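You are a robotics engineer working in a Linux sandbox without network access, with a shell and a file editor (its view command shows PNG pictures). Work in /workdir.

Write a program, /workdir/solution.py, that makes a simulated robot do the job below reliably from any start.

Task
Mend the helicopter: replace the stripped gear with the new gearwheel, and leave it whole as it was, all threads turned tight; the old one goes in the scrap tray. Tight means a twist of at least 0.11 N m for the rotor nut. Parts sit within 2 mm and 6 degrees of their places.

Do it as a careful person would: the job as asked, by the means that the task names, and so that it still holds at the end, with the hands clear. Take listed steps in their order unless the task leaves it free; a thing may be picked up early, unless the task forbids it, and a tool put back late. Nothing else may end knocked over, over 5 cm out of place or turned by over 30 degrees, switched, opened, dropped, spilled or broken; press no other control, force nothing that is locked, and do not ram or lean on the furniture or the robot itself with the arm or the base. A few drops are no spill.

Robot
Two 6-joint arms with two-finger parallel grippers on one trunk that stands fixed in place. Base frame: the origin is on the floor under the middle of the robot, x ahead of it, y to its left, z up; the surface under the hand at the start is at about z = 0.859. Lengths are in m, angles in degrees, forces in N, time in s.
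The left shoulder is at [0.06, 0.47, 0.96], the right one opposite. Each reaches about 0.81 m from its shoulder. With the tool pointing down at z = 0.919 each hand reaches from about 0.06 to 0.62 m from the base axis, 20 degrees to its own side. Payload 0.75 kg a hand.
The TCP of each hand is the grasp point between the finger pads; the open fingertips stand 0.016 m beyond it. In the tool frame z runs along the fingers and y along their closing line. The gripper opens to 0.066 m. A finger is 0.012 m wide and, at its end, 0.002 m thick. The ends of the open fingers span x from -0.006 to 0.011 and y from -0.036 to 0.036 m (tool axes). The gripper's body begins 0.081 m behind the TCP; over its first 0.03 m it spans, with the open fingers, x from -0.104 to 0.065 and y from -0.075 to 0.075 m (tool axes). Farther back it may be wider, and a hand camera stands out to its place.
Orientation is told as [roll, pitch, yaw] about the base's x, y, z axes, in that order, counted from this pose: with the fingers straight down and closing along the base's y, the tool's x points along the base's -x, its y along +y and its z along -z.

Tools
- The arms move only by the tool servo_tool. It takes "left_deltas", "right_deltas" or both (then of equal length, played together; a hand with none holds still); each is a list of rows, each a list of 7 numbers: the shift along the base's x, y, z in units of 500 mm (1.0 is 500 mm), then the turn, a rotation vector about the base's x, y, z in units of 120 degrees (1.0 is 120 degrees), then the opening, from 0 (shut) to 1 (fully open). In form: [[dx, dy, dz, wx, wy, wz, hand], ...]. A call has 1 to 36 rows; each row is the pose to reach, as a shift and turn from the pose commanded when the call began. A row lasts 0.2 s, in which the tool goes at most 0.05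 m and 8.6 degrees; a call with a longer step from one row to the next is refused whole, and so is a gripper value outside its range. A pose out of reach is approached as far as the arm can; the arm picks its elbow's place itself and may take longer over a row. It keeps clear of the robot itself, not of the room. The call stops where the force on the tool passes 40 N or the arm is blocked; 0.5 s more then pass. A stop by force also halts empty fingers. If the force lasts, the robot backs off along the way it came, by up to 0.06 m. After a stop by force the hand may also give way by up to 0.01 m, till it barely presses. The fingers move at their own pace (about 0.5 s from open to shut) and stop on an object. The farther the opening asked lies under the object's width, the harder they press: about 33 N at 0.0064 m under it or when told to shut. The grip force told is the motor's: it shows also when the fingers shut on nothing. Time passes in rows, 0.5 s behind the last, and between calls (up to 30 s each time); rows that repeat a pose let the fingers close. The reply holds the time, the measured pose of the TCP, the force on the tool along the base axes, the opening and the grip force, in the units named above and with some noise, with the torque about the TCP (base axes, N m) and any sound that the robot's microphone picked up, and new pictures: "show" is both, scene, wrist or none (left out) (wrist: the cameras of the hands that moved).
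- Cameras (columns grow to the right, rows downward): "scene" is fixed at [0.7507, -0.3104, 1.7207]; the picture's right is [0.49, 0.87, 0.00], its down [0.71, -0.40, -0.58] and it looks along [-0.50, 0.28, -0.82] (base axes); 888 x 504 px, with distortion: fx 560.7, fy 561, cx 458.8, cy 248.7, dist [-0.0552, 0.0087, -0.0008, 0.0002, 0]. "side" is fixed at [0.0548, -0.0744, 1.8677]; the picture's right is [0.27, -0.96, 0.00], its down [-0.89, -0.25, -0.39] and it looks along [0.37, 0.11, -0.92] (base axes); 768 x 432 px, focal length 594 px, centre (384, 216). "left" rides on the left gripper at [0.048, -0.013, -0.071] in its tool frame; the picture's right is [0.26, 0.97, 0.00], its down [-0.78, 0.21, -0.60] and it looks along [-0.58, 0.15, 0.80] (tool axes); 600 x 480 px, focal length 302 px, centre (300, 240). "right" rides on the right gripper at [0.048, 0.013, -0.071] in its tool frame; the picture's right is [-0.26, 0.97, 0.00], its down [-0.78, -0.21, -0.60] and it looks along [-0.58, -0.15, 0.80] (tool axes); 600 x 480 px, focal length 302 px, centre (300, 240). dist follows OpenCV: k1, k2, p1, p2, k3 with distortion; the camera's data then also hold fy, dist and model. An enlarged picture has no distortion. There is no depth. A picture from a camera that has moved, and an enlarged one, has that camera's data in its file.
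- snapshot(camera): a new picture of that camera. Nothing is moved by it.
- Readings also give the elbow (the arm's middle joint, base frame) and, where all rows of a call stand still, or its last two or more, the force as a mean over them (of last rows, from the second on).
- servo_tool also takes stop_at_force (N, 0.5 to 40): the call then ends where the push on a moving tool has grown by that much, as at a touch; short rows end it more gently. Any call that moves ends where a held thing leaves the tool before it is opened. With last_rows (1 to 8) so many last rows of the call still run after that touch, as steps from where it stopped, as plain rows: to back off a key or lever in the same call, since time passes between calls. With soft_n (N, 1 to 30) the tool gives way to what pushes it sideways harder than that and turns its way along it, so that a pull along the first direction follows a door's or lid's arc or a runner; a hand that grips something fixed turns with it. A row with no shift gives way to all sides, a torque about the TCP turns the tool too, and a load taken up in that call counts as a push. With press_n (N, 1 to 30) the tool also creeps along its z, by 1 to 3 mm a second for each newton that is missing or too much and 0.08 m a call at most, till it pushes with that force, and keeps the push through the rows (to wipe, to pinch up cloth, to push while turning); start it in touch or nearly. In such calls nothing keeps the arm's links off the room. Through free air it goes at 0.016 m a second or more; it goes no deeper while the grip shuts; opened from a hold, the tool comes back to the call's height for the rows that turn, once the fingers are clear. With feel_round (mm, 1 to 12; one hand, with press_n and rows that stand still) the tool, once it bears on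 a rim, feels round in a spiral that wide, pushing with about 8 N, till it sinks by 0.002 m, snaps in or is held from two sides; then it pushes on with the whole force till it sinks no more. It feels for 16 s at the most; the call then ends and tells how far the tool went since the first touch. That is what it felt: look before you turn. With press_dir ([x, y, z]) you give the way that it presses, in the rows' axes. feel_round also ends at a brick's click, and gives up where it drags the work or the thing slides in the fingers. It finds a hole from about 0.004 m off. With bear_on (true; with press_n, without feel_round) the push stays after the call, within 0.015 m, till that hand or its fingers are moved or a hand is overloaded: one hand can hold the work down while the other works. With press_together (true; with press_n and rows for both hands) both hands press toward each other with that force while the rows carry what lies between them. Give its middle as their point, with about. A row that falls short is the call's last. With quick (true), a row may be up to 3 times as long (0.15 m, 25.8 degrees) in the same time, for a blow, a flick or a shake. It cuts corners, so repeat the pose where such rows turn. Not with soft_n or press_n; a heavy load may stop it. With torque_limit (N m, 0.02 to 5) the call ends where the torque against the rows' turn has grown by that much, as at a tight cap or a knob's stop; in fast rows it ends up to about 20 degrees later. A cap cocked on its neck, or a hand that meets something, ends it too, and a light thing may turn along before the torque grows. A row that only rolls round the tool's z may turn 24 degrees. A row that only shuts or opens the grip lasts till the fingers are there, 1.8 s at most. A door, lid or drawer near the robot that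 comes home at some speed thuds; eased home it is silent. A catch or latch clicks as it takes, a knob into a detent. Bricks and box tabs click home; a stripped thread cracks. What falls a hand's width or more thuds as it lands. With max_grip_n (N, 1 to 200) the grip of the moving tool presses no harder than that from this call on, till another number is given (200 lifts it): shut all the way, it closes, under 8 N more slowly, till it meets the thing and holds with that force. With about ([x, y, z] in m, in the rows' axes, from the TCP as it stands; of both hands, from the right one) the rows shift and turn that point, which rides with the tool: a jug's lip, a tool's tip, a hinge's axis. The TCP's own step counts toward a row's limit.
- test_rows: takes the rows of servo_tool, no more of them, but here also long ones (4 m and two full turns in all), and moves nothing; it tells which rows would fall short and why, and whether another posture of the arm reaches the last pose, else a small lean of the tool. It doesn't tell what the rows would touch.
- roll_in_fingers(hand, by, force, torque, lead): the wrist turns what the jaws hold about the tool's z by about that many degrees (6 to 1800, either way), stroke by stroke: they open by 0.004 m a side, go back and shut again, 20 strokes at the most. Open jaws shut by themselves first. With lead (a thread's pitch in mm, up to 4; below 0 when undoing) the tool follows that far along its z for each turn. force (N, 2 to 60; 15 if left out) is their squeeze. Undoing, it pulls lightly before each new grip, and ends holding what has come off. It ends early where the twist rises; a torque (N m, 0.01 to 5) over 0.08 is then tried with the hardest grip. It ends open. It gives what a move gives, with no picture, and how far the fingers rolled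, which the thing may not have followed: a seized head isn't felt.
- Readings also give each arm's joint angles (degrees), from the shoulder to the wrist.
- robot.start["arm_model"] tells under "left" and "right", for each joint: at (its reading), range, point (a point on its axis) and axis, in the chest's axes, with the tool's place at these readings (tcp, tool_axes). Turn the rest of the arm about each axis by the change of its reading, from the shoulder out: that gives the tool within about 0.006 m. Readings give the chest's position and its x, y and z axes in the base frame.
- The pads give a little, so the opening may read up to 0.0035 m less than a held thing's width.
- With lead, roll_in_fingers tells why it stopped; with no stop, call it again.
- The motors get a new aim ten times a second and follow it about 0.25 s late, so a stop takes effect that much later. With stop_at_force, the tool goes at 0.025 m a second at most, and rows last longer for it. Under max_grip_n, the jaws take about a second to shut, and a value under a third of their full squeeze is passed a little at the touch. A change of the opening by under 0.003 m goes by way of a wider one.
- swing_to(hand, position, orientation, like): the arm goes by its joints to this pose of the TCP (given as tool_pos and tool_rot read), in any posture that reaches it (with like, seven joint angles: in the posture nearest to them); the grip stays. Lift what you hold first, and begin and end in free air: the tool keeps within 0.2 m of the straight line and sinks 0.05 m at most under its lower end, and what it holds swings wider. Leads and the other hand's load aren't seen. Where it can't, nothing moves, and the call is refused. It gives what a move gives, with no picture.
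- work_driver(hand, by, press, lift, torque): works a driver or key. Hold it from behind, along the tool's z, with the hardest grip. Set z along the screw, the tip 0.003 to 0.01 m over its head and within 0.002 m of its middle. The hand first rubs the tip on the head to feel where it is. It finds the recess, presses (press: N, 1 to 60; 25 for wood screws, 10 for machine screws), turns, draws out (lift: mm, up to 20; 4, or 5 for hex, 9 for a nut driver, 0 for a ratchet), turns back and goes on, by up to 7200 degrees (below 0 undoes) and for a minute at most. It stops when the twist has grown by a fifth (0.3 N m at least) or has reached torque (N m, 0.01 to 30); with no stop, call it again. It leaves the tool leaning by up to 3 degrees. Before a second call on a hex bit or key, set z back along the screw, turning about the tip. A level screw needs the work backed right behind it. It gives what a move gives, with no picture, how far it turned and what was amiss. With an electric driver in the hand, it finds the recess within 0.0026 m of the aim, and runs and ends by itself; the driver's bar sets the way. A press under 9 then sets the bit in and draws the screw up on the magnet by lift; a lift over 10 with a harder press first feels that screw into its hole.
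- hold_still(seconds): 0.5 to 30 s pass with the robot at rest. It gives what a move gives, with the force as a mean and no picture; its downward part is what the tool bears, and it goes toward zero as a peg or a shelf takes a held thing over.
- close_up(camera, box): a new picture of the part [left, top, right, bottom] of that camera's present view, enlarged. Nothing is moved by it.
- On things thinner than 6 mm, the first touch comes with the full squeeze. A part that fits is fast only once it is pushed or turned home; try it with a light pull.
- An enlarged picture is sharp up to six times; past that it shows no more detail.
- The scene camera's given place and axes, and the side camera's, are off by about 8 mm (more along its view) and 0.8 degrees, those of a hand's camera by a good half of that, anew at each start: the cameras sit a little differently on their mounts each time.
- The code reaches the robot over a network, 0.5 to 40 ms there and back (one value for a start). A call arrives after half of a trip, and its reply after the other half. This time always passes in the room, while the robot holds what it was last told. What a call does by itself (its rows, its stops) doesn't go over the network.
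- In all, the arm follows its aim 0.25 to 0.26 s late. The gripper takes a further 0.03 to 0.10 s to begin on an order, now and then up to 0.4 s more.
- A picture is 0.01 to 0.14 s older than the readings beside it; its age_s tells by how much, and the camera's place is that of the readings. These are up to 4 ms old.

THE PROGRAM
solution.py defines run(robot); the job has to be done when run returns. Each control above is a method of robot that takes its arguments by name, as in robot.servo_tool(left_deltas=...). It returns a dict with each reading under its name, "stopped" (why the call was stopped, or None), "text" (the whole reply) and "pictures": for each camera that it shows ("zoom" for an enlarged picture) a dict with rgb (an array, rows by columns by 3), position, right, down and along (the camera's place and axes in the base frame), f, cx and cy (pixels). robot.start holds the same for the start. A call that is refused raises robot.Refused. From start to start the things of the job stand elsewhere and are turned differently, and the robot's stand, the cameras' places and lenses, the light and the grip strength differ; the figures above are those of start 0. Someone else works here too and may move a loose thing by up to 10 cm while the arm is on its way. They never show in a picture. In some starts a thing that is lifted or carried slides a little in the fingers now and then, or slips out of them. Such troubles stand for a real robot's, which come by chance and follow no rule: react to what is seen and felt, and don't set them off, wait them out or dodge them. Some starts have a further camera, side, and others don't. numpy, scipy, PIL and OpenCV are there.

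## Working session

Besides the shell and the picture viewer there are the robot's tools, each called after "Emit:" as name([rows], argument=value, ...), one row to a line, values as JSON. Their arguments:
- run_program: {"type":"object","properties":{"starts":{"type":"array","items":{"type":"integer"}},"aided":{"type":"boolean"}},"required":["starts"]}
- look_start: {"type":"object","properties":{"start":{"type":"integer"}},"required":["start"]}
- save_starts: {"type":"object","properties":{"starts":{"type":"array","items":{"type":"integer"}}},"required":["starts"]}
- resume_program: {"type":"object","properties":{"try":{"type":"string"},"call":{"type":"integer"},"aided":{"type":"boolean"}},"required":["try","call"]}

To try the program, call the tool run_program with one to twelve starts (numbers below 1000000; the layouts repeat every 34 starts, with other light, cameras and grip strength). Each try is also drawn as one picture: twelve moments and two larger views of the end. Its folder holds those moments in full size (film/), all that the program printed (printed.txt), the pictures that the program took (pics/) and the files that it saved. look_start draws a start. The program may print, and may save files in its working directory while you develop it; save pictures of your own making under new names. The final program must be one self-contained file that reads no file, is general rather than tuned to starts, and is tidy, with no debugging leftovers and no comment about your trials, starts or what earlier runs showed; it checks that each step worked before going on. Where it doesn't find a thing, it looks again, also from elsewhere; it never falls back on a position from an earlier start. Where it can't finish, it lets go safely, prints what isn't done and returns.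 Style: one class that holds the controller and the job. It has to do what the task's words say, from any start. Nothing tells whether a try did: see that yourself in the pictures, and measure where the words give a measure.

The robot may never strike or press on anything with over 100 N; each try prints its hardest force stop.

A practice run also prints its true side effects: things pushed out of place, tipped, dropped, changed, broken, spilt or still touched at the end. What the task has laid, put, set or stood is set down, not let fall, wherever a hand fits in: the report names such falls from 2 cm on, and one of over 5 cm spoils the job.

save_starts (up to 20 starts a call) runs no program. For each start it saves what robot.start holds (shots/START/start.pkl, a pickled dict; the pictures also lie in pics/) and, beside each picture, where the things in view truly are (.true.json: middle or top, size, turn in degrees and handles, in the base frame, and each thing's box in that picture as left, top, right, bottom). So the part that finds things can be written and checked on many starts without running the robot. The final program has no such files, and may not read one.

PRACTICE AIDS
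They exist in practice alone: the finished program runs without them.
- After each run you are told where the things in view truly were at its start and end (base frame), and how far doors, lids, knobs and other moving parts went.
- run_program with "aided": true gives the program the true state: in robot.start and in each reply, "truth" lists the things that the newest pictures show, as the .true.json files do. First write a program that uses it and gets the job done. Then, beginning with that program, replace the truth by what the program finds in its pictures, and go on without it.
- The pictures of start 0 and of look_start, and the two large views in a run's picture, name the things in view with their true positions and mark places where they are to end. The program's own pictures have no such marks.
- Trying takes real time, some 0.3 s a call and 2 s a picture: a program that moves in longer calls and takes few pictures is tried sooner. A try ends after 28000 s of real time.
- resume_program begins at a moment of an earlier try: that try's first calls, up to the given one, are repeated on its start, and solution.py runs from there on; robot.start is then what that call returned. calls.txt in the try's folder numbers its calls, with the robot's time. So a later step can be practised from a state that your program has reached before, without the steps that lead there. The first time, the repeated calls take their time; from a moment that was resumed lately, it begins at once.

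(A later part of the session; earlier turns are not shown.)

```bash
cd /workdir; cat src/g_moving.py; cat src/c_models.py
```

```text
    # ------------------------------------------------------------ moving

    def take_readings(self, reply):
        self.reply = reply
        for side, arm in self.arms.items():
            axes = Rotation.from_euler("xyz", reply[f"{side}_tool_rot"], degrees=True).as_matrix()
            pose = frame(np.array(reply[f"{side}_tool_pos"]) * 1e3, axes @ DOWN)
            arm.joints = backward(arm, pose, np.radians(reply[f"{side}_joint angles"])[JOINTS])
            arm.width = reply[f"{side}_width"] * 1e3

    def refresh_hands(self):
        for side, arm in self.arms.items():
            self.place(side, f"{side} arm", np.eye(4), spread(0.3, 0.12))
            for s in (1, -1):
                self.place(f"{side} finger {s}", side, frame((0, s * arm.width / 2, 0)), spread((0, 0.3, 0), 0))

    def command(self, tool, **arguments):
        self.take_readings(getattr(self.robot, tool)(**arguments))
        self.refresh_hands()
        return self.reply

    def play(self, side, aims, degrees_a_row=8, **options):
        """Send the arm through commanded poses."""
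        arm, limit = self.arms[side], np.array([45.0, np.radians(degrees_a_row)])
        rows, last = [], arm.aim
        for aim in aims:
            step = gap(aim, last)
            count = int(np.ceil(max(1, *(norm(step.reshape(2, 3), axis=1) / limit))))
            rows += [moved(last, step * (k + 1) / count) for k in range(count)]
            last = aim
        while rows:
            deltas = []
            while rows and len(deltas) < 36:
                delta = gap(rows[0], arm.aim) / np.repeat([500, np.radians(120)], 3)
                if norm(delta.reshape(2, 3), axis=1).max() > 0.95:
                    break
                deltas.append([*delta.tolist(), arm.opening])
                last = rows.pop(0)
            stopped = self.command("servo_tool", **{f"{side}_deltas": deltas}, **options)["stopped"]
            arm.aim = last
            if not stopped and norm(gap(last, aim_for(arm, arm.joints))[:3]) > 30:
                stopped = "it fell short"
            if stopped:
                self.command("hold_still", seconds=1.0)
                arm.way[:], arm.astray = 0, True
                arm.aim = aim_for(arm, arm.joints)
            name = self.load(side)
            if name and arm.width < self.things[name].across - 5:
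                self.release(name)
                raise InterruptedError(f"the {name} slipped out of the fingers")
            if stopped:
                raise InterruptedError(f"the {side} arm stopped: {stopped}")

    def round_mast(self, name):
        x, y, z = self.on_mast(name)[:3, 3]
        return np.hypot(x, y) < 4 and z < MAST_TOP + 10

    def release(self, name):
        """Believe a part that has left the hand to have sunk straight down."""
        if self.round_mast(name):
            self.thread(name, THREAD_TOP if name == "nut" else self.things[name].seat, heading(self.on_mast(name)))
        else:
            self.suppose(name, self.pose(name))

    def glide(self, side, *goals, pace=25.0, free=True):
        """Move the tool straight through poses, at pace mm a row, leading each joint by its friction."""
        arm, aims = self.arms[side], []
        joints = arm.joints + arm.offset
        start = forward(arm, joints)[0]
        self.loosen(f"{side} arm", np.full(6, np.radians(0.006) * np.sqrt(norm(gap(goals[-1], start)[:3]))))
        for goal in goals:
            step = gap(goal, start)
            count = int(np.ceil(max(1, norm(step[:3]) / pace, norm(step[3:]) * 200 / pace)))
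            for k in range(count):
                pose = moved(start, step * (k + 1) / count)
                if headroom(arm, pose) < -30:
                    raise RuntimeError(f"the {side} arm does not reach so far")
                ahead = backward(arm, raised(pose, min(0, headroom(arm, pose))), joints)
                moving = np.abs(ahead - joints) > np.radians(0.06) / count
                arm.way = np.where(moving, np.sign(ahead - joints), arm.way)
                joints = ahead
                aims.append(aim_for(arm, joints - arm.offset))
            start = goal
        self.play(side, aims + aims[-1:] * 3)
        if free:
            miss = np.clip(arm.joints + arm.offset - joints, -0.01, 0.01)
            arm.trim = np.clip(arm.trim + 0.35 * miss, -0.012, 0.012)

    def cruising(self, side, pose):
        """The pose raised so that fingers and load clear everything, as far as the arm reaches."""
        arm, load, points = self.arms[side], self.load(side), FINGERTIP[None]
        if load:
            points = np.vstack([points, carry(self.nodes[load].pose, self.things[load].bulk)])
        for _ in range(3):
            pose = moved(pose, overbend(arm, pose))
            rise = max(0.0, self.bench + CRUISE - carry(pose, points)[:, 2].min())
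            pose = raised(pose, min(rise, headroom(arm, pose)))
        return pose

    def route(self, side, start, goal):
        """The corners of the way between two places; a small load goes round the nose, not over it."""
        if self.load(side) in (None, "rotor head"):
            return np.array([start, goal])
        mast = self.pose("helicopter")
        ends = carry(inv(mast), [start, goal])[:, :2]
        order = np.argsort(norm(ends, axis=1))
        (near, far), back = ends[order], np.sign(mast[0, 0])
        corners = [carry(mast, (65 * back, y, CRUISE + 15)) for y in (50, 170)
                   if norm(near) < 30 and abs(far[0]) < 65 and far[1] > y + 20]
        corners = [corner for corner in corners if headroom(self.arms[side], pointing_down(corner)) > -10]
        return np.array([start, *corners[::order[1] - order[0]], goal])

    def travel(self, side, goal):
        """Rise, and go over everything to above a pose; the wrist never rolls through its limit."""
        arm = self.arms[side]
        if arm.astray:
            self.glide(side, self.cruising(side, self.pose(side)), pace=8, free=False)
            self.swing(side, forward(arm, arm.joints)[0], np.degrees(np.insert(arm.joints, 2, 0)))
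        start = self.pose(side)
        spin = (wrist_roll(arm, goal) + azimuth(arm, goal[:3, 3])
                - wrist_roll(arm, start) - azimuth(arm, start[:3, 3]))
        lean = turn([0, 0, np.radians(-spin)]) @ gap(goal, upright(degrees=spin) @ start)[3:]
        corners = self.route(side, start[:3, 3], goal[:3, 3])
        covered = np.r_[0, np.cumsum(norm(np.diff(corners[:, :2], axis=0), axis=1) + 0.01)]
        count = int(np.ceil(max(covered[-1] / 24, abs(spin) / 7, np.degrees(norm(lean)) / 5)))

        def under_way(share):
            x, y = (np.interp(share * covered[-1], covered, corners[:, k]) for k in (0, 1))
            z = start[2, 3] + share * (goal[2, 3] - start[2, 3])
            return upright((x, y, z), spin * share) @ frame(axes=turn(lean * share) @ start[:3, :3])

        self.glide(side, *(self.cruising(side, under_way(share)) for share in (0, 0, *np.linspace(0, 1, count + 1))))

    def swing(self, side, aim, posture):
        """Command a pose outright, so that the steps that follow count from a known one."""
        arm = self.arms[side]
        angles = Rotation.from_matrix(aim[:3, :3] @ DOWN).as_euler("xyz", degrees=True)
        arm.astray = False
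        self.command("swing_to", hand=side, position=(aim[:3, 3] / 1e3).tolist(), orientation=angles.tolist(),
                     like=[float(angle) for angle in posture])
        arm.aim, arm.trim = aim, np.zeros(6)

    def rest(self, side):
        """Go high and to the side, out of the way of the other arm and the scene camera."""
        arm, outward = self.arms[side], 25 if side == "left" else -25
        goal = pointing_down((*(arm.shoulder + polar(260, outward))[:2], BENCH + 280), outward)
        if arm.aim is None:
            self.swing(side, goal, (-25, -15, 0, 90, 0, 105, 0))
        else:
            self.travel(side, goal)

    def roll(self, side, degrees, **options):
        """Turn the wrist alone, counterclockwise as seen from above."""
        arm = self.arms[side]
        count = 1 + int(abs(degrees) / 20.5)
        aims = [arm.aim @ upright(degrees=-degrees * (k + 1) / count) for k in range(count)]
        arm.way[5] = np.sign(degrees * forward(arm, arm.joints)[1][5, 5])
        self.play(side, aims + aims[-1:] * 2, degrees_a_row=23, **options)

    def bear(self, side, newtons):
        """Lean down on what the hand holds or touches; with 0, neither push nor pull."""
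        arm = self.arms[side]
        pose, screws = forward(arm, arm.joints + arm.offset)
        levers = -(adjoint(frame(-pose[:3, 3])) @ screws)[2] / 1e3
        arm.way = np.where(np.abs(levers) > 0.08, np.sign(levers * newtons), 0)
        step = gap(aim_for(arm, arm.joints + newtons * levers / STIFFNESS), arm.aim)
        self.play(side, [moved(arm.aim, step * share) for share in (0.4, 0.7, 1.0)])

    def set_jaws(self, side, width, **options):
        arm = self.arms[side]
        arm.opening = float(np.clip(width / 66, 0, 1))
        self.play(side, [arm.aim] * 4, **options)

    def open_empty_hands(self):
        for side, arm in self.arms.items():
            if arm.opening * 66 < max(arm.width - 2, 1) and not self.load(side):
                self.set_jaws(side, arm.width + GAPE)

    def settle(self, side, goal, within=1.0, level=1.8):
        """Bring the fingertips to rest at the goal, coming slowly from above."""
        for lenience in (1, 1, 1, 1.2, 1.5, 2, 2.5, 3):
            miss = carry(self.pose(side), FINGERTIP) - carry(goal, FINGERTIP)
            aside, above = norm(miss[:2]), miss[2]
            if aside < within * lenience and abs(above) < level + lenience - 1:
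                return
            if abs(above) < level:
                self.glide(side, raised(goal, above), pace=0.5)
                continue
            if above < 4:
                self.glide(side, raised(goal, 6), pace=4)
            self.glide(side, goal, pace=1.0)
        raise InterruptedError(f"the {side} hand does not get to its place")

MAST_TOP, PIN_TOP, THREAD_TOP, THREAD_FOOT, TRAY_FLOOR = 141.0, 80.0, 137.5, 132.0, 4.0


def finger_shape(side):
    """One finger in the tool's axes, its pad at y = 0."""
    far, near, back = (-1.14, 0, 16), (8.7, 0, 16), (8.7, side * 1.7, 16)
    far_root, back_root = (-15.1, side * 3.8, -24), (16.8, side * 19.2, -24)
    return join(
        line(far, near, 6), line(far, far_root, 14), line(back, back_root, 14),
        solid([far, near, back, (-1.14, side * 1.7, 16), far_root, back_root,
               (16.8, side * 3.8, -24), (-15.1, side * 19.2, -24)]),
        solid([(x, side * y, -24) for x in (-15.1, 16.8) for y in (3.8, 19.2)]
              + [(x, side * y, -60) for x in (-20, 22) for y in (4, 34)]))


def body_shape():
    """The airframe: the origin is on the bench under the mast, the nose along +y."""
    canopy = [(0, 62, 64), (10, 62, 61), (18, 62, 53), (20, 62, 43), (10, 62, 25), (0, 80, 64),
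              (12, 80, 60), (22, 80, 43), (10, 80, 22), (12, 115, 38), (0, 131, 33)]
    flank = [(62, 21), (62, 52), (-64, 52), (-64, 36), (-40, 21)]
    pieces = [
        rod((0, -70, 42.2), (0, -240, 42.2), 4.1, 16), box((-2.8, 2.8), (-240, -64), (39.4, 45)),
        box((-16, 4), (-280, -235), (15, 90)),
        rod((0, 0, 54), (0, 0, 131), 2.95, 12), ring(MAST_TOP, 2, 8), drum(52, MAST_TOP, 2.8),
        line((-13.8, -63.9, 52), (13.8, -63.9, 52), 5), ring(60, 4.2, 10, 0, 37),
        solid([(x, y, z) for x in (-14, 14) for y, z in flank]),
        solid([(s * x, y, z) for s in (1, -1) for x, y, z in canopy])]
    for s in (1, -1):
        pieces += [
            rod((s * 40, -55, 2.5), (s * 40, 68, 2.5), 2.5, 14),
            line((s * 13.8, -63.9, 52), (s * 13.8, 60, 52), 14),
            line((s * 13.8, -40, 20.7), (s * 13.8, 60, 20.7), 10),
            line((s * 13.8, -63.9, 36), (s * 13.8, -40, 20.7), 3),
            rod((0, s * 52, 54), (0, s * 52, 68), 4.5, 3), drum(52, 70, 4.5, 0, s * 52),
            ring(70, 4.5, 10, 0, s * 52), ring(PIN_TOP, 2.2, 6, 0, s * 52),
            path([(s * x, 62.5, z) for x, z in [(0, 64.4), (10.4, 61.4), (18.2, 52.8), (20.5, 43)]], 3),
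            path([(s * x, 80, z) for x, z in [(0, 63.7), (10.9, 60.7), (19, 52)]], 3)]
        for y in (-32.3, 45.6):
            pieces += [rod((s * 17, y, 22.2), (s * 29, y, 19.9), 2, 2),
                       rod((s * 31, y, 19), (s * 38, y, 10.3), 2, 2)]
    return join(*pieces)


def gear_shape():
    holes = [ring(7.2, 4.45, 8, x, y) for x, y, _ in ring(0, 20.4, 6).points]
    return join(ring(0, 31.7, 30), ring(7.2, 31.7, 30), drum(0, 7.2, 30.5),
                disc(7.2, 17, 9.9, 16), ring(17, 3.3, 8), *holes)


def bridge_shape():
    pieces = [box((-10, 10), (-58, 58), (0, 4.8)), disc(4.8, 14, 10, 16), ring(14, 3.35, 8)]
    for s in (1, -1):
        pieces += [line((s * 10, -54, z), (s * 10, 54, z), 14) for z in (0, 4.8)]
        pieces += [path([(x, s * y, 4.8) for x, y in [(-10, 56.2), (-6.2, 60.1), (6.2, 60.1), (10, 56.2)]], 2),
                   ring(4.8, 2.8, 6, 0, s * 52.1)]
    return join(*pieces)


def swashplate_shape():
    links = [join(ball(end, 2.2), rod(end * (0.81, 0.81, 1), end * (0.9, 0.9, 1), 1.0, 2))
             for end in ring(6.8, 20.9, 6).points[::2]]
    return join(disc(2.4, 10.8, 16.8, 24), ring(16, 13, 20), drum(12.5, 16, 13),
                ring(18, 8, 14), ring(0, 8, 14), drum(0, 18, 8), ring(18, 3.35, 8), ring(0, 3.35, 8), *links)


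def head_shape():
    blade = [(6.5, 34), (-4, 34), (-15.5, 60), (-15.5, 168), (0, 176), (6.5, 172)]
    pieces = [rod((0, 0, 1), (0, 0, 16), 8.9, 4), disc(0, 30, 8.9, 16), ring(30, 3.35, 8)]
    for s in (1, -1):
        grip = [(4.7, 10), (4.7, 35.7), (-4.7, 35.7), (-4.7, 10)]
        paddle = [(53.9, 9.35), (77.8, 9.35), (77.8, -9.35), (53.9, -9.35), (53.9, 9.35)]
        pieces += [
            path([(x, s * y, 26.1) for x, y in grip], 4), box((-4.7, 4.7), (s * 5, s * 35.7), (18, 26.1)),
            path([(s * x, y, 9.4) for x, y in paddle], 4), box((s * 54, s * 78), (-9.4, 9.4), (6.8, 9.4)),
            solid([(s * x, s * y, z) for z in (21, 23) for x, y in blade])]
        pieces += [line((x, s * 10, 18), (x, s * 34, 18), 4) for x in (4.7, -4.7)]
        pieces += [line((s * x, s * 62, 22.2), (s * x, s * 160, 22.2), 10) for x in (6.5, -15.45)]
        pieces += [line((s * 6.5, s * y, 23.2), (-s * 15.45, s * y, 23.2), 4) for y in (150.6, 160.8)]
    return join(*pieces)


def nut_shape():
    return join(disc(4.6, 13, 12.65, 24), ring(13, 3.4, 10), rod((0, 0, 5), (0, 0, 12), 12.65, 2),
                disc(0, 4.6, 6.7, 14), ring(0, 3.4, 10), rod((0, 0, 0), (0, 0, 4.6), 6.7, 2))


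def tray_shape():
    wall = join(line((55, -44, 26), (55, 44, 26), 10), line((52, -44, 26), (52, 44, 26), 10),
                line((55, -44, 0), (55, 44, 0), 6), box((52, 55), (-52, 52), (0, 26)))
    return join(*(posed(wall, upright(degrees=degrees)) for degrees in (0, 90, 180, 270)))


def room_for_hand(points, width):
    """How far points, given in the tool's axes, keep from the sides of the fingers, the gripper and its camera."""
    x, y, z = points.T
    up = np.clip(16 - z, 0, 76)
    # x from, x to, half breadth, lowest z
    sections = [(-4 - 0.35 * up, 12 + 0.2 * up, width / 2 + 4.5 + 0.44 * up, 16),
                (-30, 30, 75, -76), (-104, 65, 50, -81), (25, 88, 42, -52)]
    return min(np.max([back - x, x - front, np.abs(y) - half], axis=0)[z < bottom + 6].min(initial=25)
               for back, front, half, bottom in sections)


def thing(shape, colour, paint, period, **more):
    """paint: points that show the colour; period: degrees of turn after which it looks the same."""
    more.setdefault("top", ring(bulk(shape)[:, 2].max(), 4, 12).points)
    return SimpleNamespace(shape=shape, bulk=bulk(shape), colour=colour, paint=paint, period=period, **more)


def gear(colour):
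    return thing(gear_shape(), colour, ring(7.2, 13.5, 12).points, 60,
                 seat=52, grip=9.5, across=20, square=False, leans=(0, 10, 20, 30), top=ring(7.2, 25, 24).points)


def nut_lying(quarters, middle, period, grip):
    """The nut tipped over by quarter turns; middle is the height of its knurled rim's centre."""
    return thing(posed(nut_shape(), tipped(90 * quarters, 8.8, middle)), "red", ring(middle + 3, 4, 8).points, period,
                 seat=132, grip=grip, across=25, square=quarters == 1, leans=(0,), quarters=quarters, middle=middle)


def swashplate_lying(pose, face, grip):
    """face is the height of the blue plate's upper side."""
    return thing(posed(swashplate_shape(), pose), "blue", ring(face, 15.3, 12).points, 120,
                 seat=84, grip=grip, across=33.6, square=True, leans=(0, 10, 20))


UPTURNED_SWASHPLATE = swashplate_lying(frame((0, 0, 18), DOWN), 15.6, 4.5)
NUTS = (nut_lying(0, 8.8, 20, 2.5), nut_lying(1, 12.65, 360, 3.3), nut_lying(2, 4.2, 20, 0.8))

# seat: the height of a part's foot on the mast; grip: that of the fingertips over its foot;
# across: its width there; square: the jaws must close along its x; leans: how the hand may lean;
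# top: where a fingertip can press on it without tipping it.
THINGS = {
    "helicopter": thing(body_shape(), "yellow", line((-9, 71, 63), (9, 71, 63), 5).points, 360),
    "scrap tray": thing(tray_shape(), "red", ring(26, 25, 8).points, 90),
    "old gear": gear("yellow"),
    "new gear": gear("plain"),
    "bridge": thing(bridge_shape(), "plain", line((0, -48, 5), (0, 48, 5), 8).points, 180,
                    seat=70, grip=3.0, across=20, square=True, leans=(0, 10, 20), top=[(0, -45, 5), (0, 45, 5)]),
    "swashplate": swashplate_lying(np.eye(4), 10.8, 3.5),
    "rotor head": thing(head_shape(), "blue", [(0, y, 26.1) for y in (-25, -20, -15, 15, 20, 25)], 180,
                        seat=102, grip=14, across=18, square=True, leans=(0, 10)),
    "nut": NUTS[0],
}
FINGERS = {f"{side} finger {s}": SimpleNamespace(shape=finger_shape(s)) for side in ("left", "right") for s in (1, -1)}
FINGERTIP, FINGER_HEEL = np.array([3.0, 0.0, 16.0]), np.array([8.7, 0.0, 16.0])
STACK = ("old gear", "bridge", "swashplate", "rotor head", "nut")
UNDER_NUT = ("new gear", *STACK[1:-1])
PARTS = ("new gear", *STACK)
```

```bash
cd /workdir; cat src/e_class.py; cat my/dev.py my/flip.py my/room.py my/ed.py
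```

```text
# ---------------------------------------------------------------- controller and job

SIDES = ("left", "right")
OTHER = dict(zip(SIDES, SIDES[::-1]))
BENCH = 868.0  # nominal height of the work board
DEPTHS = (0, 18, 36)  # how far under it a part is sought, for it may have fallen over the front edge
CRUISE = 168.0  # fingers and loads travel this high over it
LIGHT_GRIP, GRIP, FIRM_GRIP = 6.0, 25.0, 200.0  # N: to carry, to draw off or fit, to turn the nut
GAPE, SQUEEZE = 16.0, 8.5  # how much wider than a part the jaws open round it, and how much narrower they press
STROKE = 300.0  # degrees that the wrist turns the nut in one grip
THREAD_TURNS = 6.0  # from the nut's seat to where it comes off
TIGHT, JAM = 0.11, 0.08  # N m: the twist that is asked, and one that a free nut never needs
SWERVES = (0, 11, -11)  # degrees round the shoulder between views of one thing
TIPPING = (-38, 42)  # degrees that the hand leans before and after it tips the nut over
ASIDES = [(0, 0)] * 2 + [polar(radius, angle)[:2] for radius in (0.9, 1.6) for angle in (0, 180, 90, 270)]
MAP_LOW, MAP_SIZE, MAP_GRAIN = np.array([180.0, -500.0]), np.array([180, 520]), 3.0


def mark(chart, points, value):
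    """Set the cells of a map of the bench that lie under the hull of the points."""
    cells = ((points[:, :2] - MAP_LOW) / MAP_GRAIN).round().astype(np.int32)
    cv2.fillConvexPoly(chart, cv2.convexHull(cells), value)


class Mechanic:
    """Keeps one estimate of arms, cameras and things, moves by it, and does the repair."""

    def __init__(self, robot):
        self.robot = robot
        self.random = np.random.default_rng(0)
        self.arms = {side: make_arm(robot.start, side) for side in SIDES}
        self.things = {**THINGS, **FINGERS}
        self.nodes = {}
        self.doubt = np.zeros((0, 0))
        self.take_readings(robot.start)
        for side, arm in self.arms.items():
            arm.mount = inv(forward(arm, arm.joints)[0]) @ camera_pose(robot.start["pictures"][side])
            self.distrust(side)
        self.refresh_hands()
        self.place("scene camera", None, camera_pose(robot.start["pictures"]["scene"]), spread(8, 0.8))
        self.bench = BENCH
        self.bare = np.zeros(MAP_SIZE[::-1], bool)
        self.working, self.calibrated = "left", set()
        self.mishaps = 0
        self.home = None
        self.nut_turns = 0.0
        self.twists = []

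    # ------------------------------------------------------------ the estimate

    def place(self, name, parent, pose, sigma):
        """Put a thing at a pose in its parent's frame, forgetting what was known of it."""
        if name in self.nodes:
            slot = self.nodes[name].slot
        else:
            slot = slice(len(self.doubt), len(self.doubt) + 6)
            self.doubt = np.pad(self.doubt, (0, 6))
        self.nodes[name] = SimpleNamespace(parent=parent, pose=pose, slot=slot)
        self.doubt[slot, :] = self.doubt[:, slot] = 0
        self.loosen(name, sigma)

    def loosen(self, name, sigma):
        slot = self.nodes[name].slot
        self.doubt[slot, slot] += np.diag(sigma ** 2)

    def distrust(self, side):
        """Forget what is known of the errors in an arm's readings and its camera's mount."""
        self.arms[side].offset[:] = 0
        self.place(f"{side} arm", None, None, np.radians([1.0, 0.6, 0.6, 2.5, 2.5, 2.5]))
        self.place(f"{side} camera", side, self.arms[side].mount, spread(4, 0.5))

    def stand(self, name, pose, mm, degrees, height=0.0):
        """Believe a thing to stand upright on the bench, under a pose."""
        place = (*pose[:2, 3], self.bench + height)
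        self.place(name, None, upright(place, heading(pose)), spread((mm, mm, 1), (0.1, 0.1, degrees)))

    def suppose(self, name, pose):
        """Believe a thing to stand somewhere near a pose; at the board's edge a part may lie lower."""
        brink = name in PARTS and pose[0, 3] < self.front_edge() + 30
        self.stand(name, pose, 12, 4, brink * min(pose[2, 3] - self.bench, 0))
        self.loosen(name, spread((0, 0, 8 if brink else 2), 0))

    def lost(self, name):
        slot = self.nodes[name].slot
        return self.doubt[slot, slot][0, 0] > 10 ** 2

    def spin(self, name, degrees):
        node, change = self.nodes[name], adjoint(upright(degrees=-degrees))
        node.pose = node.pose @ upright(degrees=degrees)
        self.doubt[node.slot] = change @ self.doubt[node.slot]
        self.doubt[:, node.slot] = self.doubt[:, node.slot] @ change.T

    def thread(self, name, height, degrees=0.0):
        """Believe a part to be on the mast."""
        self.place(name, "helicopter", upright((0, 0, height), degrees), spread(0.2, (0.2, 0.2, 1)))

    def on_mast(self, name):
        return inv(self.pose("helicopter")) @ self.pose(name)

    def load(self, side):
        return (self.group(side)[1:] or [None])[0]

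    def chain(self, name):
        """A thing's pose in the base frame, and the twist that each unknown gives it."""
        if name is None:
            return np.eye(4), np.zeros((6, len(self.doubt)))
        node = self.nodes[name]
        pose, slopes = self.chain(node.parent)
        if node.pose is None:
            arm = self.arms[name.split()[0]]
            pose, slopes[:, node.slot] = forward(arm, arm.joints + arm.offset)
        else:
            pose = pose @ node.pose
            slopes[:, node.slot] = adjoint(pose)
        return pose, slopes

    def pose(self, name):
        return self.chain(name)[0]

    def group(self, name):
        """A thing and the parts that sit on it."""
        return [name] + [n for n in THINGS if n in self.nodes and self.nodes[n].parent == name]

    def correct(self, step):
        for name, node in self.nodes.items():
            if node.pose is None:
                self.arms[name.split()[0]].offset += step[node.slot]
            else:
                node.pose = node.pose @ twist(step[node.slot])

    def remember(self):
        return ({name: SimpleNamespace(**vars(node)) for name, node in self.nodes.items()},
                [arm.offset.copy() for arm in self.arms.values()], self.doubt.copy(), dict(self.things))

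    def recall(self, memory):
        nodes, offsets, doubt, things = memory
        self.nodes = {name: SimpleNamespace(**vars(node)) for name, node in nodes.items()}
        self.doubt, self.things = doubt.copy(), dict(things)
        for arm, offset in zip(self.arms.values(), offsets):
            arm.offset = offset.copy()

    # ------------------------------------------------------------ seeing

    def photograph(self, camera):
        reply = self.robot.snapshot(camera=camera)
        return make_view(reply["pictures"][camera], f"{camera} camera")

    def enlarge(self, view, point, times):
        half = view.size / times / 2
        middle = np.clip(project(view, carry(inv(self.pose(view.camera)), point)), half, view.size - half)
        corners = np.r_[middle - half, middle + half].tolist()
        reply = self.robot.close_up(camera=view.camera.split()[0], box=corners)
        return make_view(reply["pictures"]["zoom"], view.camera)

    def edges_in_sight(self, view, name, alone=False):
        """Where the edges of a thing should show, and how they move with the unknowns."""
        shape, (pose, slopes) = self.things[name].shape, self.chain(name)
        camera, camera_slopes = self.chain(view.camera)
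        eye, to_camera = camera[:3, 3], inv(camera)
        local = outline(shape, carry(inv(pose), eye))
        points = carry(pose, local)
        seen = carry(to_camera, points)
        pixels = project(view, seen)
        along = project(view, carry(to_camera @ pose, local + 0.1 * shape.along)) - pixels
        good = (seen[:, 2] > 10) & (norm(along, axis=1) * seen[:, 2] / view.f > 0.03)
        if not alone:
            good &= (pixels > 3).all(1) & (pixels < view.size - 4).all(1)
        for other in [name] if alone else [n for n in self.nodes if n in self.things]:
            into = inv(self.pose(other))
            apart = not self.nodes[name].parent and other not in self.group(name)
            skin = -1.0 if "finger" in other and other != name else -2.0 if apart else 0.35
            good[good] = ~hidden(self.things[other].shape, carry(into, points[good]), carry(into, eye), skin)
        points, seen, normals = points[good], seen[good], unit(along[good])[:, ::-1] * [-1, 1]
        pull = np.c_[normals, -(normals * seen[:, :2]).sum(1) / seen[:, 2]] * (view.f / seen[:, 2:])
        pull = pull @ camera[:3, :3].T
        return SimpleNamespace(local=local[good], pixels=pixels[good], normals=normals,
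                               slopes=np.c_[pull, np.cross(points, pull)] @ (slopes - camera_slopes))

    def fit(self, views, names, widths=(4, 2.5, 1.5, 1.0), head_start=None):
        """Refine the estimate so that the things' edges fall on edges in the views."""
        total = np.zeros(len(self.doubt)) if head_start is None else head_start.copy()
        self.correct(total)
        identity, firmness = np.eye(len(total)), np.zeros_like(self.doubt)
        for width in widths:
            found = [(view, self.edges_in_sight(view, name)) for view in views for name in names]
            found = [(e.slopes, *steps_along(view, e.pixels, e.normals, int(3 * width + 2)))
                     for view, e in found if len(e.pixels)]
            if not found:
                return
            slopes, offsets, weights = (np.vstack(column) for column in zip(*found))
            sigma = np.clip(1.5 * np.sqrt((slopes @ self.doubt * slopes).sum(1)), 1.0, width)
            step = np.zeros_like(total)
            for _ in range(4):
                left = offsets - (slopes @ step)[:, None]
                share = weights * np.exp(-0.5 * (left / sigma[:, None]) ** 2)
                mass = share.sum(1)
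                miss = (share * left).sum(1) / (mass + 1e-9) + slopes @ (step + total)
                trust = mass / (mass + 0.15) / (1.8 * sigma) ** 2
                firmness = slopes.T @ (slopes * trust[:, None])
                step = solve(identity + self.doubt @ firmness, self.doubt @ (slopes.T @ (trust * miss))) - total
            self.correct(step)
            total += step
        self.doubt = solve(identity + self.doubt @ firmness, self.doubt)
        self.doubt = (self.doubt + self.doubt.T) / 2

    def evidence(self, view, name):
        """For each sample of a thing's edges, how well it shows where it is believed to be."""
        if not hasattr(view, "sharp"):
            view.sharp = edge_maps(view.tones, 0)
        edges = self.edges_in_sight(view, name)
        u, v = np.round(edges.pixels).astype(int).T
        return view.sharp[direction(edges.normals), v, u]

    def match(self, view, names):
        scores = np.concatenate([self.evidence(view, name) for name in names])
        return scores.sum() / max(len(scores), 25)

    def coloured(self, view, name):
        """Whether a small loose part shows its colour where it is believed to be; others pass by shape."""
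        about = self.things[name]
        if name not in PARTS or name == "rotor head" or self.nodes[name].parent:
            return True
        return tint(self.tones_at(view, name, about.paint), about.colour).mean() > 0.2

    def tones_at(self, view, name, points):
        pixels = project(view, carry(inv(self.pose(view.camera)) @ self.pose(name), points))
        return sample(view.tones, pixels[None])[0]

    def sight_heading(self, view, name):
        """Try every heading of a part against a view, and keep one that shows clearly better."""
        period, scores = self.things[name].period, []
        for _ in range(period // 2):
            scores.append(self.match(view, [name]))
            self.spin(name, 2)
        best = 2 * np.argmax(scores) * (max(scores) > scores[0] + 0.025)
        self.spin(name, wrap(best, period) - period)

    def sight_face(self, view):
        """The swashplate has a grey ring on top: where that is as blue as its plate, it lies upside down."""
        name = "swashplate"
        inner, outer = (-self.tones_at(view, name, points)[:, 2]
                        for points in (ring(16, 10.5, 12).points, self.things[name].paint))
        about = UPTURNED_SWASHPLATE if np.median(inner) > 0.5 * np.percentile(outer, 75) else THINGS[name]
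        if about is not self.things[name]:
            self.things[name] = about
            self.loosen(name, spread(2, 0))
            self.fit([view], [name])

    def sight_boss(self, view):
        """Either way up the nut has the same outline: see whether its boss is on top."""
        memory, score, about = self.remember(), self.evidence(view, "nut").sum(), self.things["nut"]
        other = self.things["nut"] = NUTS[2 - about.quarters]
        self.nodes["nut"].pose = self.nodes["nut"].pose @ frame((0, 0, about.middle - other.middle))
        self.fit([view], ["nut"])
        if self.evidence(view, "nut").sum() < score + 3:
            self.recall(memory)

    def guesses(self, view, names, count=3):
        """Likely corrections of the estimate, found by trying many against the view's edges."""
        if not hasattr(view, "soft"):
            view.soft = edge_maps(view.tones, 2)
        (pose, slopes), (camera, camera_slopes) = self.chain(names[0]), self.chain(view.camera)
        edges = [self.edges_in_sight(view, name, alone=len(names) == 1) for name in names]
        points = np.vstack([carry(inv(pose) @ self.pose(n), e.local) for n, e in zip(names, edges)])
        layers = direction(np.vstack([e.normals for e in edges]))
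        if len(points) < 10:
            return []
        some = self.random.permutation(len(points))[:160]
        points, layers = points[some].astype(np.float32), layers[some]
        slopes = inv(adjoint(pose)) @ (slopes - camera_slopes)
        covariance = slopes @ self.doubt @ slopes.T + np.diag(spread(0.05, 0.02) ** 2)
        root, seen = np.linalg.cholesky(covariance), inv(camera) @ pose
        maps = np.pad(view.soft, ((0, 0), (1, 1), (1, 1)))

        def score(draws):
            steps = draws @ root.T
            axes = (seen[:3, :3] @ Rotation.from_rotvec(steps[:, 3:]).as_matrix()).astype(np.float32)
            spots = points @ axes.transpose(0, 2, 1) + carry(seen, steps[:, :3])[:, None].astype(np.float32)
            pixels = np.clip(project(view, spots) + 1.5, 0, view.size + 1).astype(np.int32)
            return maps[layers, pixels[..., 1], pixels[..., 0]].mean(1) - 0.002 * (draws ** 2).sum(1)

        draws = self.random.normal(size=(12000, 6)) * 1.3
        scores = np.concatenate([score(some) for some in np.split(draws, 6)])
        best = np.argsort(-scores)[:40]
        draws, scores = draws[best], scores[best]
        for stride in (0.4, 0.25, 0.15, 0.1, 0.06, 0.03):
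            trials = draws[:, None] + stride * self.random.normal(size=(len(draws), 40, 6))
            trials[:, 0] = draws
            scores = score(trials.reshape(-1, 6)).reshape(len(draws), -1)
            draws, scores = trials[np.arange(len(draws)), scores.argmax(1)], scores.max(1)
        chosen = []
        for step in draws[np.argsort(-scores)] @ root.T:
            pixels = project(view, carry(seen @ twist(step), points))
            if len(chosen) < count and all(np.median(norm(pixels - p, axis=1)) > 4 for _, p in chosen):
                chosen.append((step, pixels))
        return [self.doubt @ slopes.T @ solve(covariance, step) for step, _ in chosen]

    def lock(self, view, names):
        """Search widely for things that stand together, keep the best fit and rate it."""
        memory = self.remember()
        results = [(0.0, memory)]
        for guess in self.guesses(view, names):
            self.fit([view], names, head_start=guess)
            results.append((self.match(view, names), self.remember()))
            self.recall(memory)
        score, memory = max(results, key=lambda result: result[0])
        self.recall(memory)
        return score

    def sight_fingers(self, side):
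        """Find how the hand camera is mounted from the dark outline of the fingers."""
        view = self.photograph(side)
        light = cv2.GaussianBlur(view.tones[..., 0], (0, 0), 1.5)
        camera = self.nodes[view.camera]
        fingers, points, normals = [f"{side} finger 1", f"{side} finger -1"], [], []
        for name in fingers:
            edges = self.edges_in_sight(view, name, alone=True)
            seen = inv(camera.pose) @ self.nodes[name].pose
            inside = project(view, carry(seen, [3, 6 * int(name.split()[-1]), -4]))
            outward = np.sign(((edges.pixels - inside) * edges.normals).sum(1))
            points.append(carry(seen, edges.local))
            normals.append(edges.normals * outward[:, None])
        grid = np.stack(np.meshgrid(*[np.arange(-12, 12.1)] * 3), -1).reshape(-1, 3)
        pixels, normals = project(view, np.vstack(points) - grid[:, None]), np.vstack(normals)
        contrast = sample(light, pixels + 4 * normals) - sample(light, pixels - 4 * normals)
        guess = np.zeros(len(self.doubt))
        guess[camera.slot][:3] = grid[np.clip(contrast, -0.6, 0.6).mean(1).argmax()]
        self.fit([view], fingers, head_start=guess)
        return self.match(view, fingers)
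import sys,pickle,os,traceback
sys.path.insert(0,'/workdir/my')
import core
from core import *
np.set_printoptions(precision=2,suppress=True,linewidth=200)
def draw(m,view,names=None,k=1):
    img=cv2.resize(view.rgb,None,fx=k,fy=k,interpolation=cv2.INTER_CUBIC) if k!=1 else view.rgb.copy()
    cols=[(0,255,0),(255,0,255),(0,255,255),(255,255,0)]
    for j,n in enumerate(names or [n for n in m.nodes if n in m.things]):
        for p in (m.edges_in_sight(view,n).pixels+.5)*k-.5:
            cv2.circle(img,tuple(int(x) for x in np.round(p*16)),13,cols[j%4],-1,cv2.LINE_AA,4)
    return img
NAMES={'nut':'rotor nut','rotor head':'rotor head','swashplate':'swashplate','bridge':'bearing bridge','old gear':'stripped gear','new gear':'gearwheel','helicopter':'model helicopter','scrap tray':'scrap tray'}
class Spy:
    def __init__(s,robot): s.r=robot; s.start=robot.start; s.Refused=robot.Refused; s.log=[]; s.n=0; s.truth={t['name']:t for t in robot.start.get('truth',[])}
    def __getattr__(s,name):
        def f(**k):
            r=getattr(s.r,name)(**k); s.n+=1
            for t in r.get('truth') or []:
                if 'centre' in t: s.truth[t['name']]=t
            s.log.append((s.n,name,k,{a:b for a,b in r.items() if a!='pictures'})); s.last=r
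            return r
        return f
class Dev(Mechanic):
    def __init__(s,robot):
        s.shots=[]; s.tag=''; s.out=open('trace.txt','w')
        super().__init__(Spy(robot))
    def say(s,*a,loud=False):
        print(s.robot.n,*a,file=s.out,flush=True)
        if loud: print(s.robot.n,*a)
    def photograph(s,camera):
        v=super().photograph(camera); s.note(v,s.robot.last['pictures'][camera]); return v
    def enlarge(s,view,point,times):
        v=super().enlarge(view,point,times); s.note(v,s.robot.last['pictures']['zoom']); return v
    def note(s,v,pic):
        v.shot=dict(n=s.robot.n,tag=s.tag,camera=v.camera,pic={k:x for k,x in pic.items() if k!='rgb'},before=s.state(),truth=s.robot.last.get('truth'),file=f'shot{len(s.shots):03d}.png')
        cv2.imwrite(v.shot['file'],pic['rgb'][...,::-1]); s.shots.append(v.shot); s.lastview=v
    def state(s):
        mem=s.remember(); return ((*mem[:3],mem[3]['nut'].quarters,mem[3]['swashplate'] is UPTURNED_SWASHPLATE),{k:(a.joints.copy(),a.width) for k,a in s.arms.items()})
    def fit(s,views,*a,**k):
        super().fit(views,*a,**k)
        for v in views:
            if hasattr(v,'shot'): v.shot['after']=s.state()
    def lock(s,view,*a,**k):
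        r=super().lock(view,*a,**k)
        if hasattr(view,'shot'): view.shot['after']=s.state()
        return r
    def trials(s,view,name,reach):
        s.scores=[]
        for x in super().trials(view,name,reach): s.scores.append(round(float(x),2)); yield x
    def confirm(s,view,name,*a,**k):
        r=super().confirm(view,name,*a,**k); N=s.nodes[name]; P=N.pose
        if hasattr(view,'shot'): view.shot['after']=s.state()
        t=s.robot.truth.get(NAMES[name])
        s.say('  see#%d'%(len(s.shots)-1),name+('/%d'%s.things[name].quarters if name=='nut' else ''),'in',N.parent,r,s.scores,P[:3,3].round(1),'h %.1f t %.1f'%(heading(P),tilt(P)),*([t['centre'],t['yaw'],t['tilt']] if t else []))
        return r
    def sight_fingers(s,side):
        r=super().sight_fingers(side); s.say('fingers %.2f'%r); return r
    def attempt(s,step,*a):
        s.tag=step.__name__+' '+' '.join(map(str,a)); s.say('STEP',s.tag,'t=%.0f'%s.reply['clock']); 
        def logged(*a):
            try: return step(*a)
            except (InterruptedError,RuntimeError) as e: s.say('MISHAP',s.tag,e); raise
        return super().attempt(logged,*a)
    def settle(s,side,goal,**k):
        n=s.robot.n
        try: super().settle(side,goal,**k)
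        finally: s.say('  settle',s.robot.n-n,(carry(s.pose(side),FINGERTIP)-carry(goal,FINGERTIP)).round(1))
    def glide(s,side,*g,**k):
        super().glide(side,*g,**k)
        if not k.get('free',True):
            L=s.load(side); s.status('  push miss %s'%gap(s.pose(side),g[-1])[:3].round(1)+(' foot %s h %.1f'%(s.on_mast(L)[:3,3].round(1),heading(s.on_mast(L))) if L else ''),side,loud=False)
    def close_on(s,side,*a,**k):
        try: super().close_on(side,*a,**k)
        finally: s.status('  shut',side,loud=False)
    def roll(s,side,d,**k):
        r=super().roll(side,d,**k); s.status('  roll %.0f turns %.2f '%(d,s.nut_turns)+str([s.robot.truth[NAMES[n]]['yaw'] for n in ('nut','rotor head','swashplate','helicopter') if NAMES[n] in s.robot.truth]),side,loud=False); return r
    def height_of_held_nut(s):
        r=super().height_of_held_nut(); s.say('  nut height %.1f'%r); return r
    def choose_grip(s,*a,**k):
        r=super().choose_grip(*a,**k)
        if sys._getframe(1).f_code.co_name=='reach_for' or not r: s.say('grip',a,r)
        return r
    def choose_spot(s,*a,**k):
        r=super().choose_spot(*a,**k); s.say('spot',a,(inv(s.pose('helicopter'))@r)[:2,3].round(),round(heading(r))); return r
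    def command(s,tool,**k):
        r=super().command(tool,**k)
        if r['stopped']: s.say('STOPPED',r['stopped'][:90])
        if r['stopped'] and 'held thing' in r['stopped']:
            for side in SIDES:
                L=s.load(side)
                if L:
                    t=s.robot.truth.get(NAMES[L]); P=s.pose(L); T=s.pose(side)
                    s.say('SLIP',L,'g',s.lastgrip,'height %.0f'%(P[2,3]-s.bench),'on mast',s.on_mast(L)[:2,3].round(),'moved (tool x,y)',t and (T[:3,:3].T@np.r_[np.array(t['centre'][:2])*1e3-P[:2,3],0])[:2].round(),t and (t['centre'],t['tilt']),loud=True)
        s.lastgrip=max(r['left_grip_force'],r['right_grip_force'])
        if 'sound' in r['text'].lower() or 'heard' in r['text'].lower(): s.say('TEXT',[l for l in r['text'].split('\n') if 'sound' in l.lower() or 'heard' in l.lower()])
        return r
    def status(s,tag,side='left',loud=True):
        r=s.reply; T=s.pose(side); H=s.pose('helicopter') if 'helicopter' in s.nodes else np.eye(4)
        s.say(tag,'tip',carry(inv(H)@T,FINGERTIP),'yaw %.1f tilt %.1f'%(heading(T),180-tilt(T)),'F',r[side+'_wrist_force'],'Tz',r[side+'_wrist_torque'][2],'w %.1f'%s.arms[side].width,'g',r[side+'_grip_force'],r['stopped'] or '',loud=loud)
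    def checkpoint(s,**extra):
        pickle.dump(({k:v for k,v in s.__dict__.items() if k not in('robot','out','shots','lastview')},s.robot.start,extra),open(f'ckpt{s.robot.n}.pkl','wb'))
    def steps(s): return super().steps()[getattr(s,'stepno',0):]
    def save(s):
        pickle.dump(dict(bare=s.bare,shots=s.shots,log=s.robot.log,start=s.robot.start),open('dev.pkl','wb'))
def main(robot,job,cls=Dev,resume=None):
    if resume:
        d,start,extra=pickle.load(open('/workdir/runs/%s/ckpt%d.pkl'%resume,'rb'))
        m=cls.__new__(cls); m.__dict__.update(d); m.robot=Spy(robot); m.robot.start=start; m.robot.n=resume[1]; m.shots=[]; m.out=open('trace.txt','w')
    else: m=cls(robot)
    try: job(m)
    except Exception: traceback.print_exc(file=sys.stdout)
    m.save()
class Fake:
    Refused=Exception
    def __init__(s,start): s.start=start
def load(d):
    D=pickle.load(open(d+'/dev.pkl','rb')); m=Mechanic(Fake(D['start'])); D['dir']=d
    return m,D
def restore(m,D,i,when='after'):
    sh=D['shots'][i]; mem,arms=sh.get(when,sh['before']); m.recall((*mem[:3],{**THINGS,**FINGERS,'nut':NUTS[mem[3] if len(mem)>3 else 0],**({'swashplate':UPTURNED_SWASHPLATE} if len(mem)>4 and mem[4] else {})}))
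    for k,(q,w) in arms.items(): m.arms[k].joints=q; m.arms[k].width=w
    return make_view(dict(sh['pic'],rgb=np.ascontiguousarray(cv2.imread(D['dir']+'/'+sh['file'])[...,::-1])),sh['camera'])
if __name__=='__main__':
    from pm import montage
    m,D=load(sys.argv[1]); N=len(D['shots']); idx=list(eval(sys.argv[3])) if len(sys.argv)>3 else range(N); ims=[]
    idx=[i for i in idx if i<N]
    for i in idx:
        v=restore(m,D,i); ims.append(v.rgb if len(sys.argv)>4 and sys.argv[4]=='raw' else draw(m,v))
    montage(ims,int(sys.argv[2]),out='/workdir/my/m.png',labels=[f"{i%N} c{D['shots'][i]['n']} {D['shots'][i]['tag']}" for i in idx]); print(N)
from dev import *
import core
class Flip(Dev):
    """test harness: turns the nut over on purpose, and shifts the helicopter's home"""
    shift=True
    def flip(s):
        s.have('left','nut')
        if s.things['nut'].quarters: return
        real=core.NUTS; alt=[]
        for q,a in zip((-2,-1,0),real[::-1]):
            t=nut_lying(q,a.middle,a.period,a.grip); t.quarters=q+2; t.square=q==-1; alt.append(t)
        core.NUTS=tuple(alt); s.things['nut']=alt[2]
        try: s.right_nut()
        finally: core.NUTS=real
        t=s.robot.truth[NAMES['nut']]; s.say('FLIPPED',t['centre'],t['tilt'],loud=True)
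        s.things['nut']=real[0]; s.stand('nut',s.pose('nut'),2,3)
        if s.shift: s.home=s.home@upright((8,-8,0),18)
    def lower(s,side,name,*a):
        try: super().lower(side,name,*a)
        finally:
            t=s.robot.truth[NAMES[name]]; s.say('LOWERED',name,s.things[name].quarters if name=='nut' else '',t['centre'],t['yaw'],t['tilt'],loud=name=='nut')
    def steps(s):
        core.UNDER_NUT=('old gear',)+core.UNDER_NUT[1:]
        a=super().steps(); return a[:2]+[('flip',s.flip)]+a[-3:]
from dev import *
import glob,re
seen=set()
for d in sorted(glob.glob('/workdir/runs/*/dev.pkl'))[::-1]:
    n=d.split('/')[-2]
    if int(n[:3])<31 or n[4:] in seen: continue
    m,D=load(os.path.dirname(d))
    if 'bare' not in D: continue
    idx=[i for i,s in enumerate(D['shots']) if s['tag']=='mount swashplate' and s['before'][0][0]['swashplate'].parent=='left']
    if not idx: continue
    seen.add(n[4:]); restore(m,D,idx[0]); m.bare=D['bare']; m.bench=m.pose('helicopter')[2,3]; m.things['swashplate']=UPTURNED_SWASHPLATE
    try:
        sp=m.choose_spot('left','swashplate',tipping=True); print(n,(inv(m.pose('helicopter'))@sp)[:2,3].round(),round(heading(sp)),'edge',round(sp[0,3]-m.front_edge()),'head',m.on_mast('rotor head')[:2,3].round(),'nut',m.on_mast('nut')[:2,3].round())
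    except RuntimeError as e: print(n,e,'head',m.on_mast('rotor head')[:2,3].round(),'nut',m.on_mast('nut')[:2,3].round())
def sub(f,a,b,n=1):
    s=open(f).read(); assert s.count(a)==n,(f,a,s.count(a)); open(f,'w').write(s.replace(a,b))
def between(f,a,b,new):
    s=open(f).read(); i=s.index(a); j=s.index(b,i) if b else len(s); open(f,'w').write(s[:i]+new+s[j:])
import glob
def where(a):
    r=[f for f in sorted(glob.glob('/workdir/src/[a-z]_*.py')) if a in open(f).read()]; assert len(r)==1,(a,r); return r[0]
def s(a,b,n=1): sub(where(a),a,b,n)
def btw(a,b,new): between(where(a),a,b,new)
```

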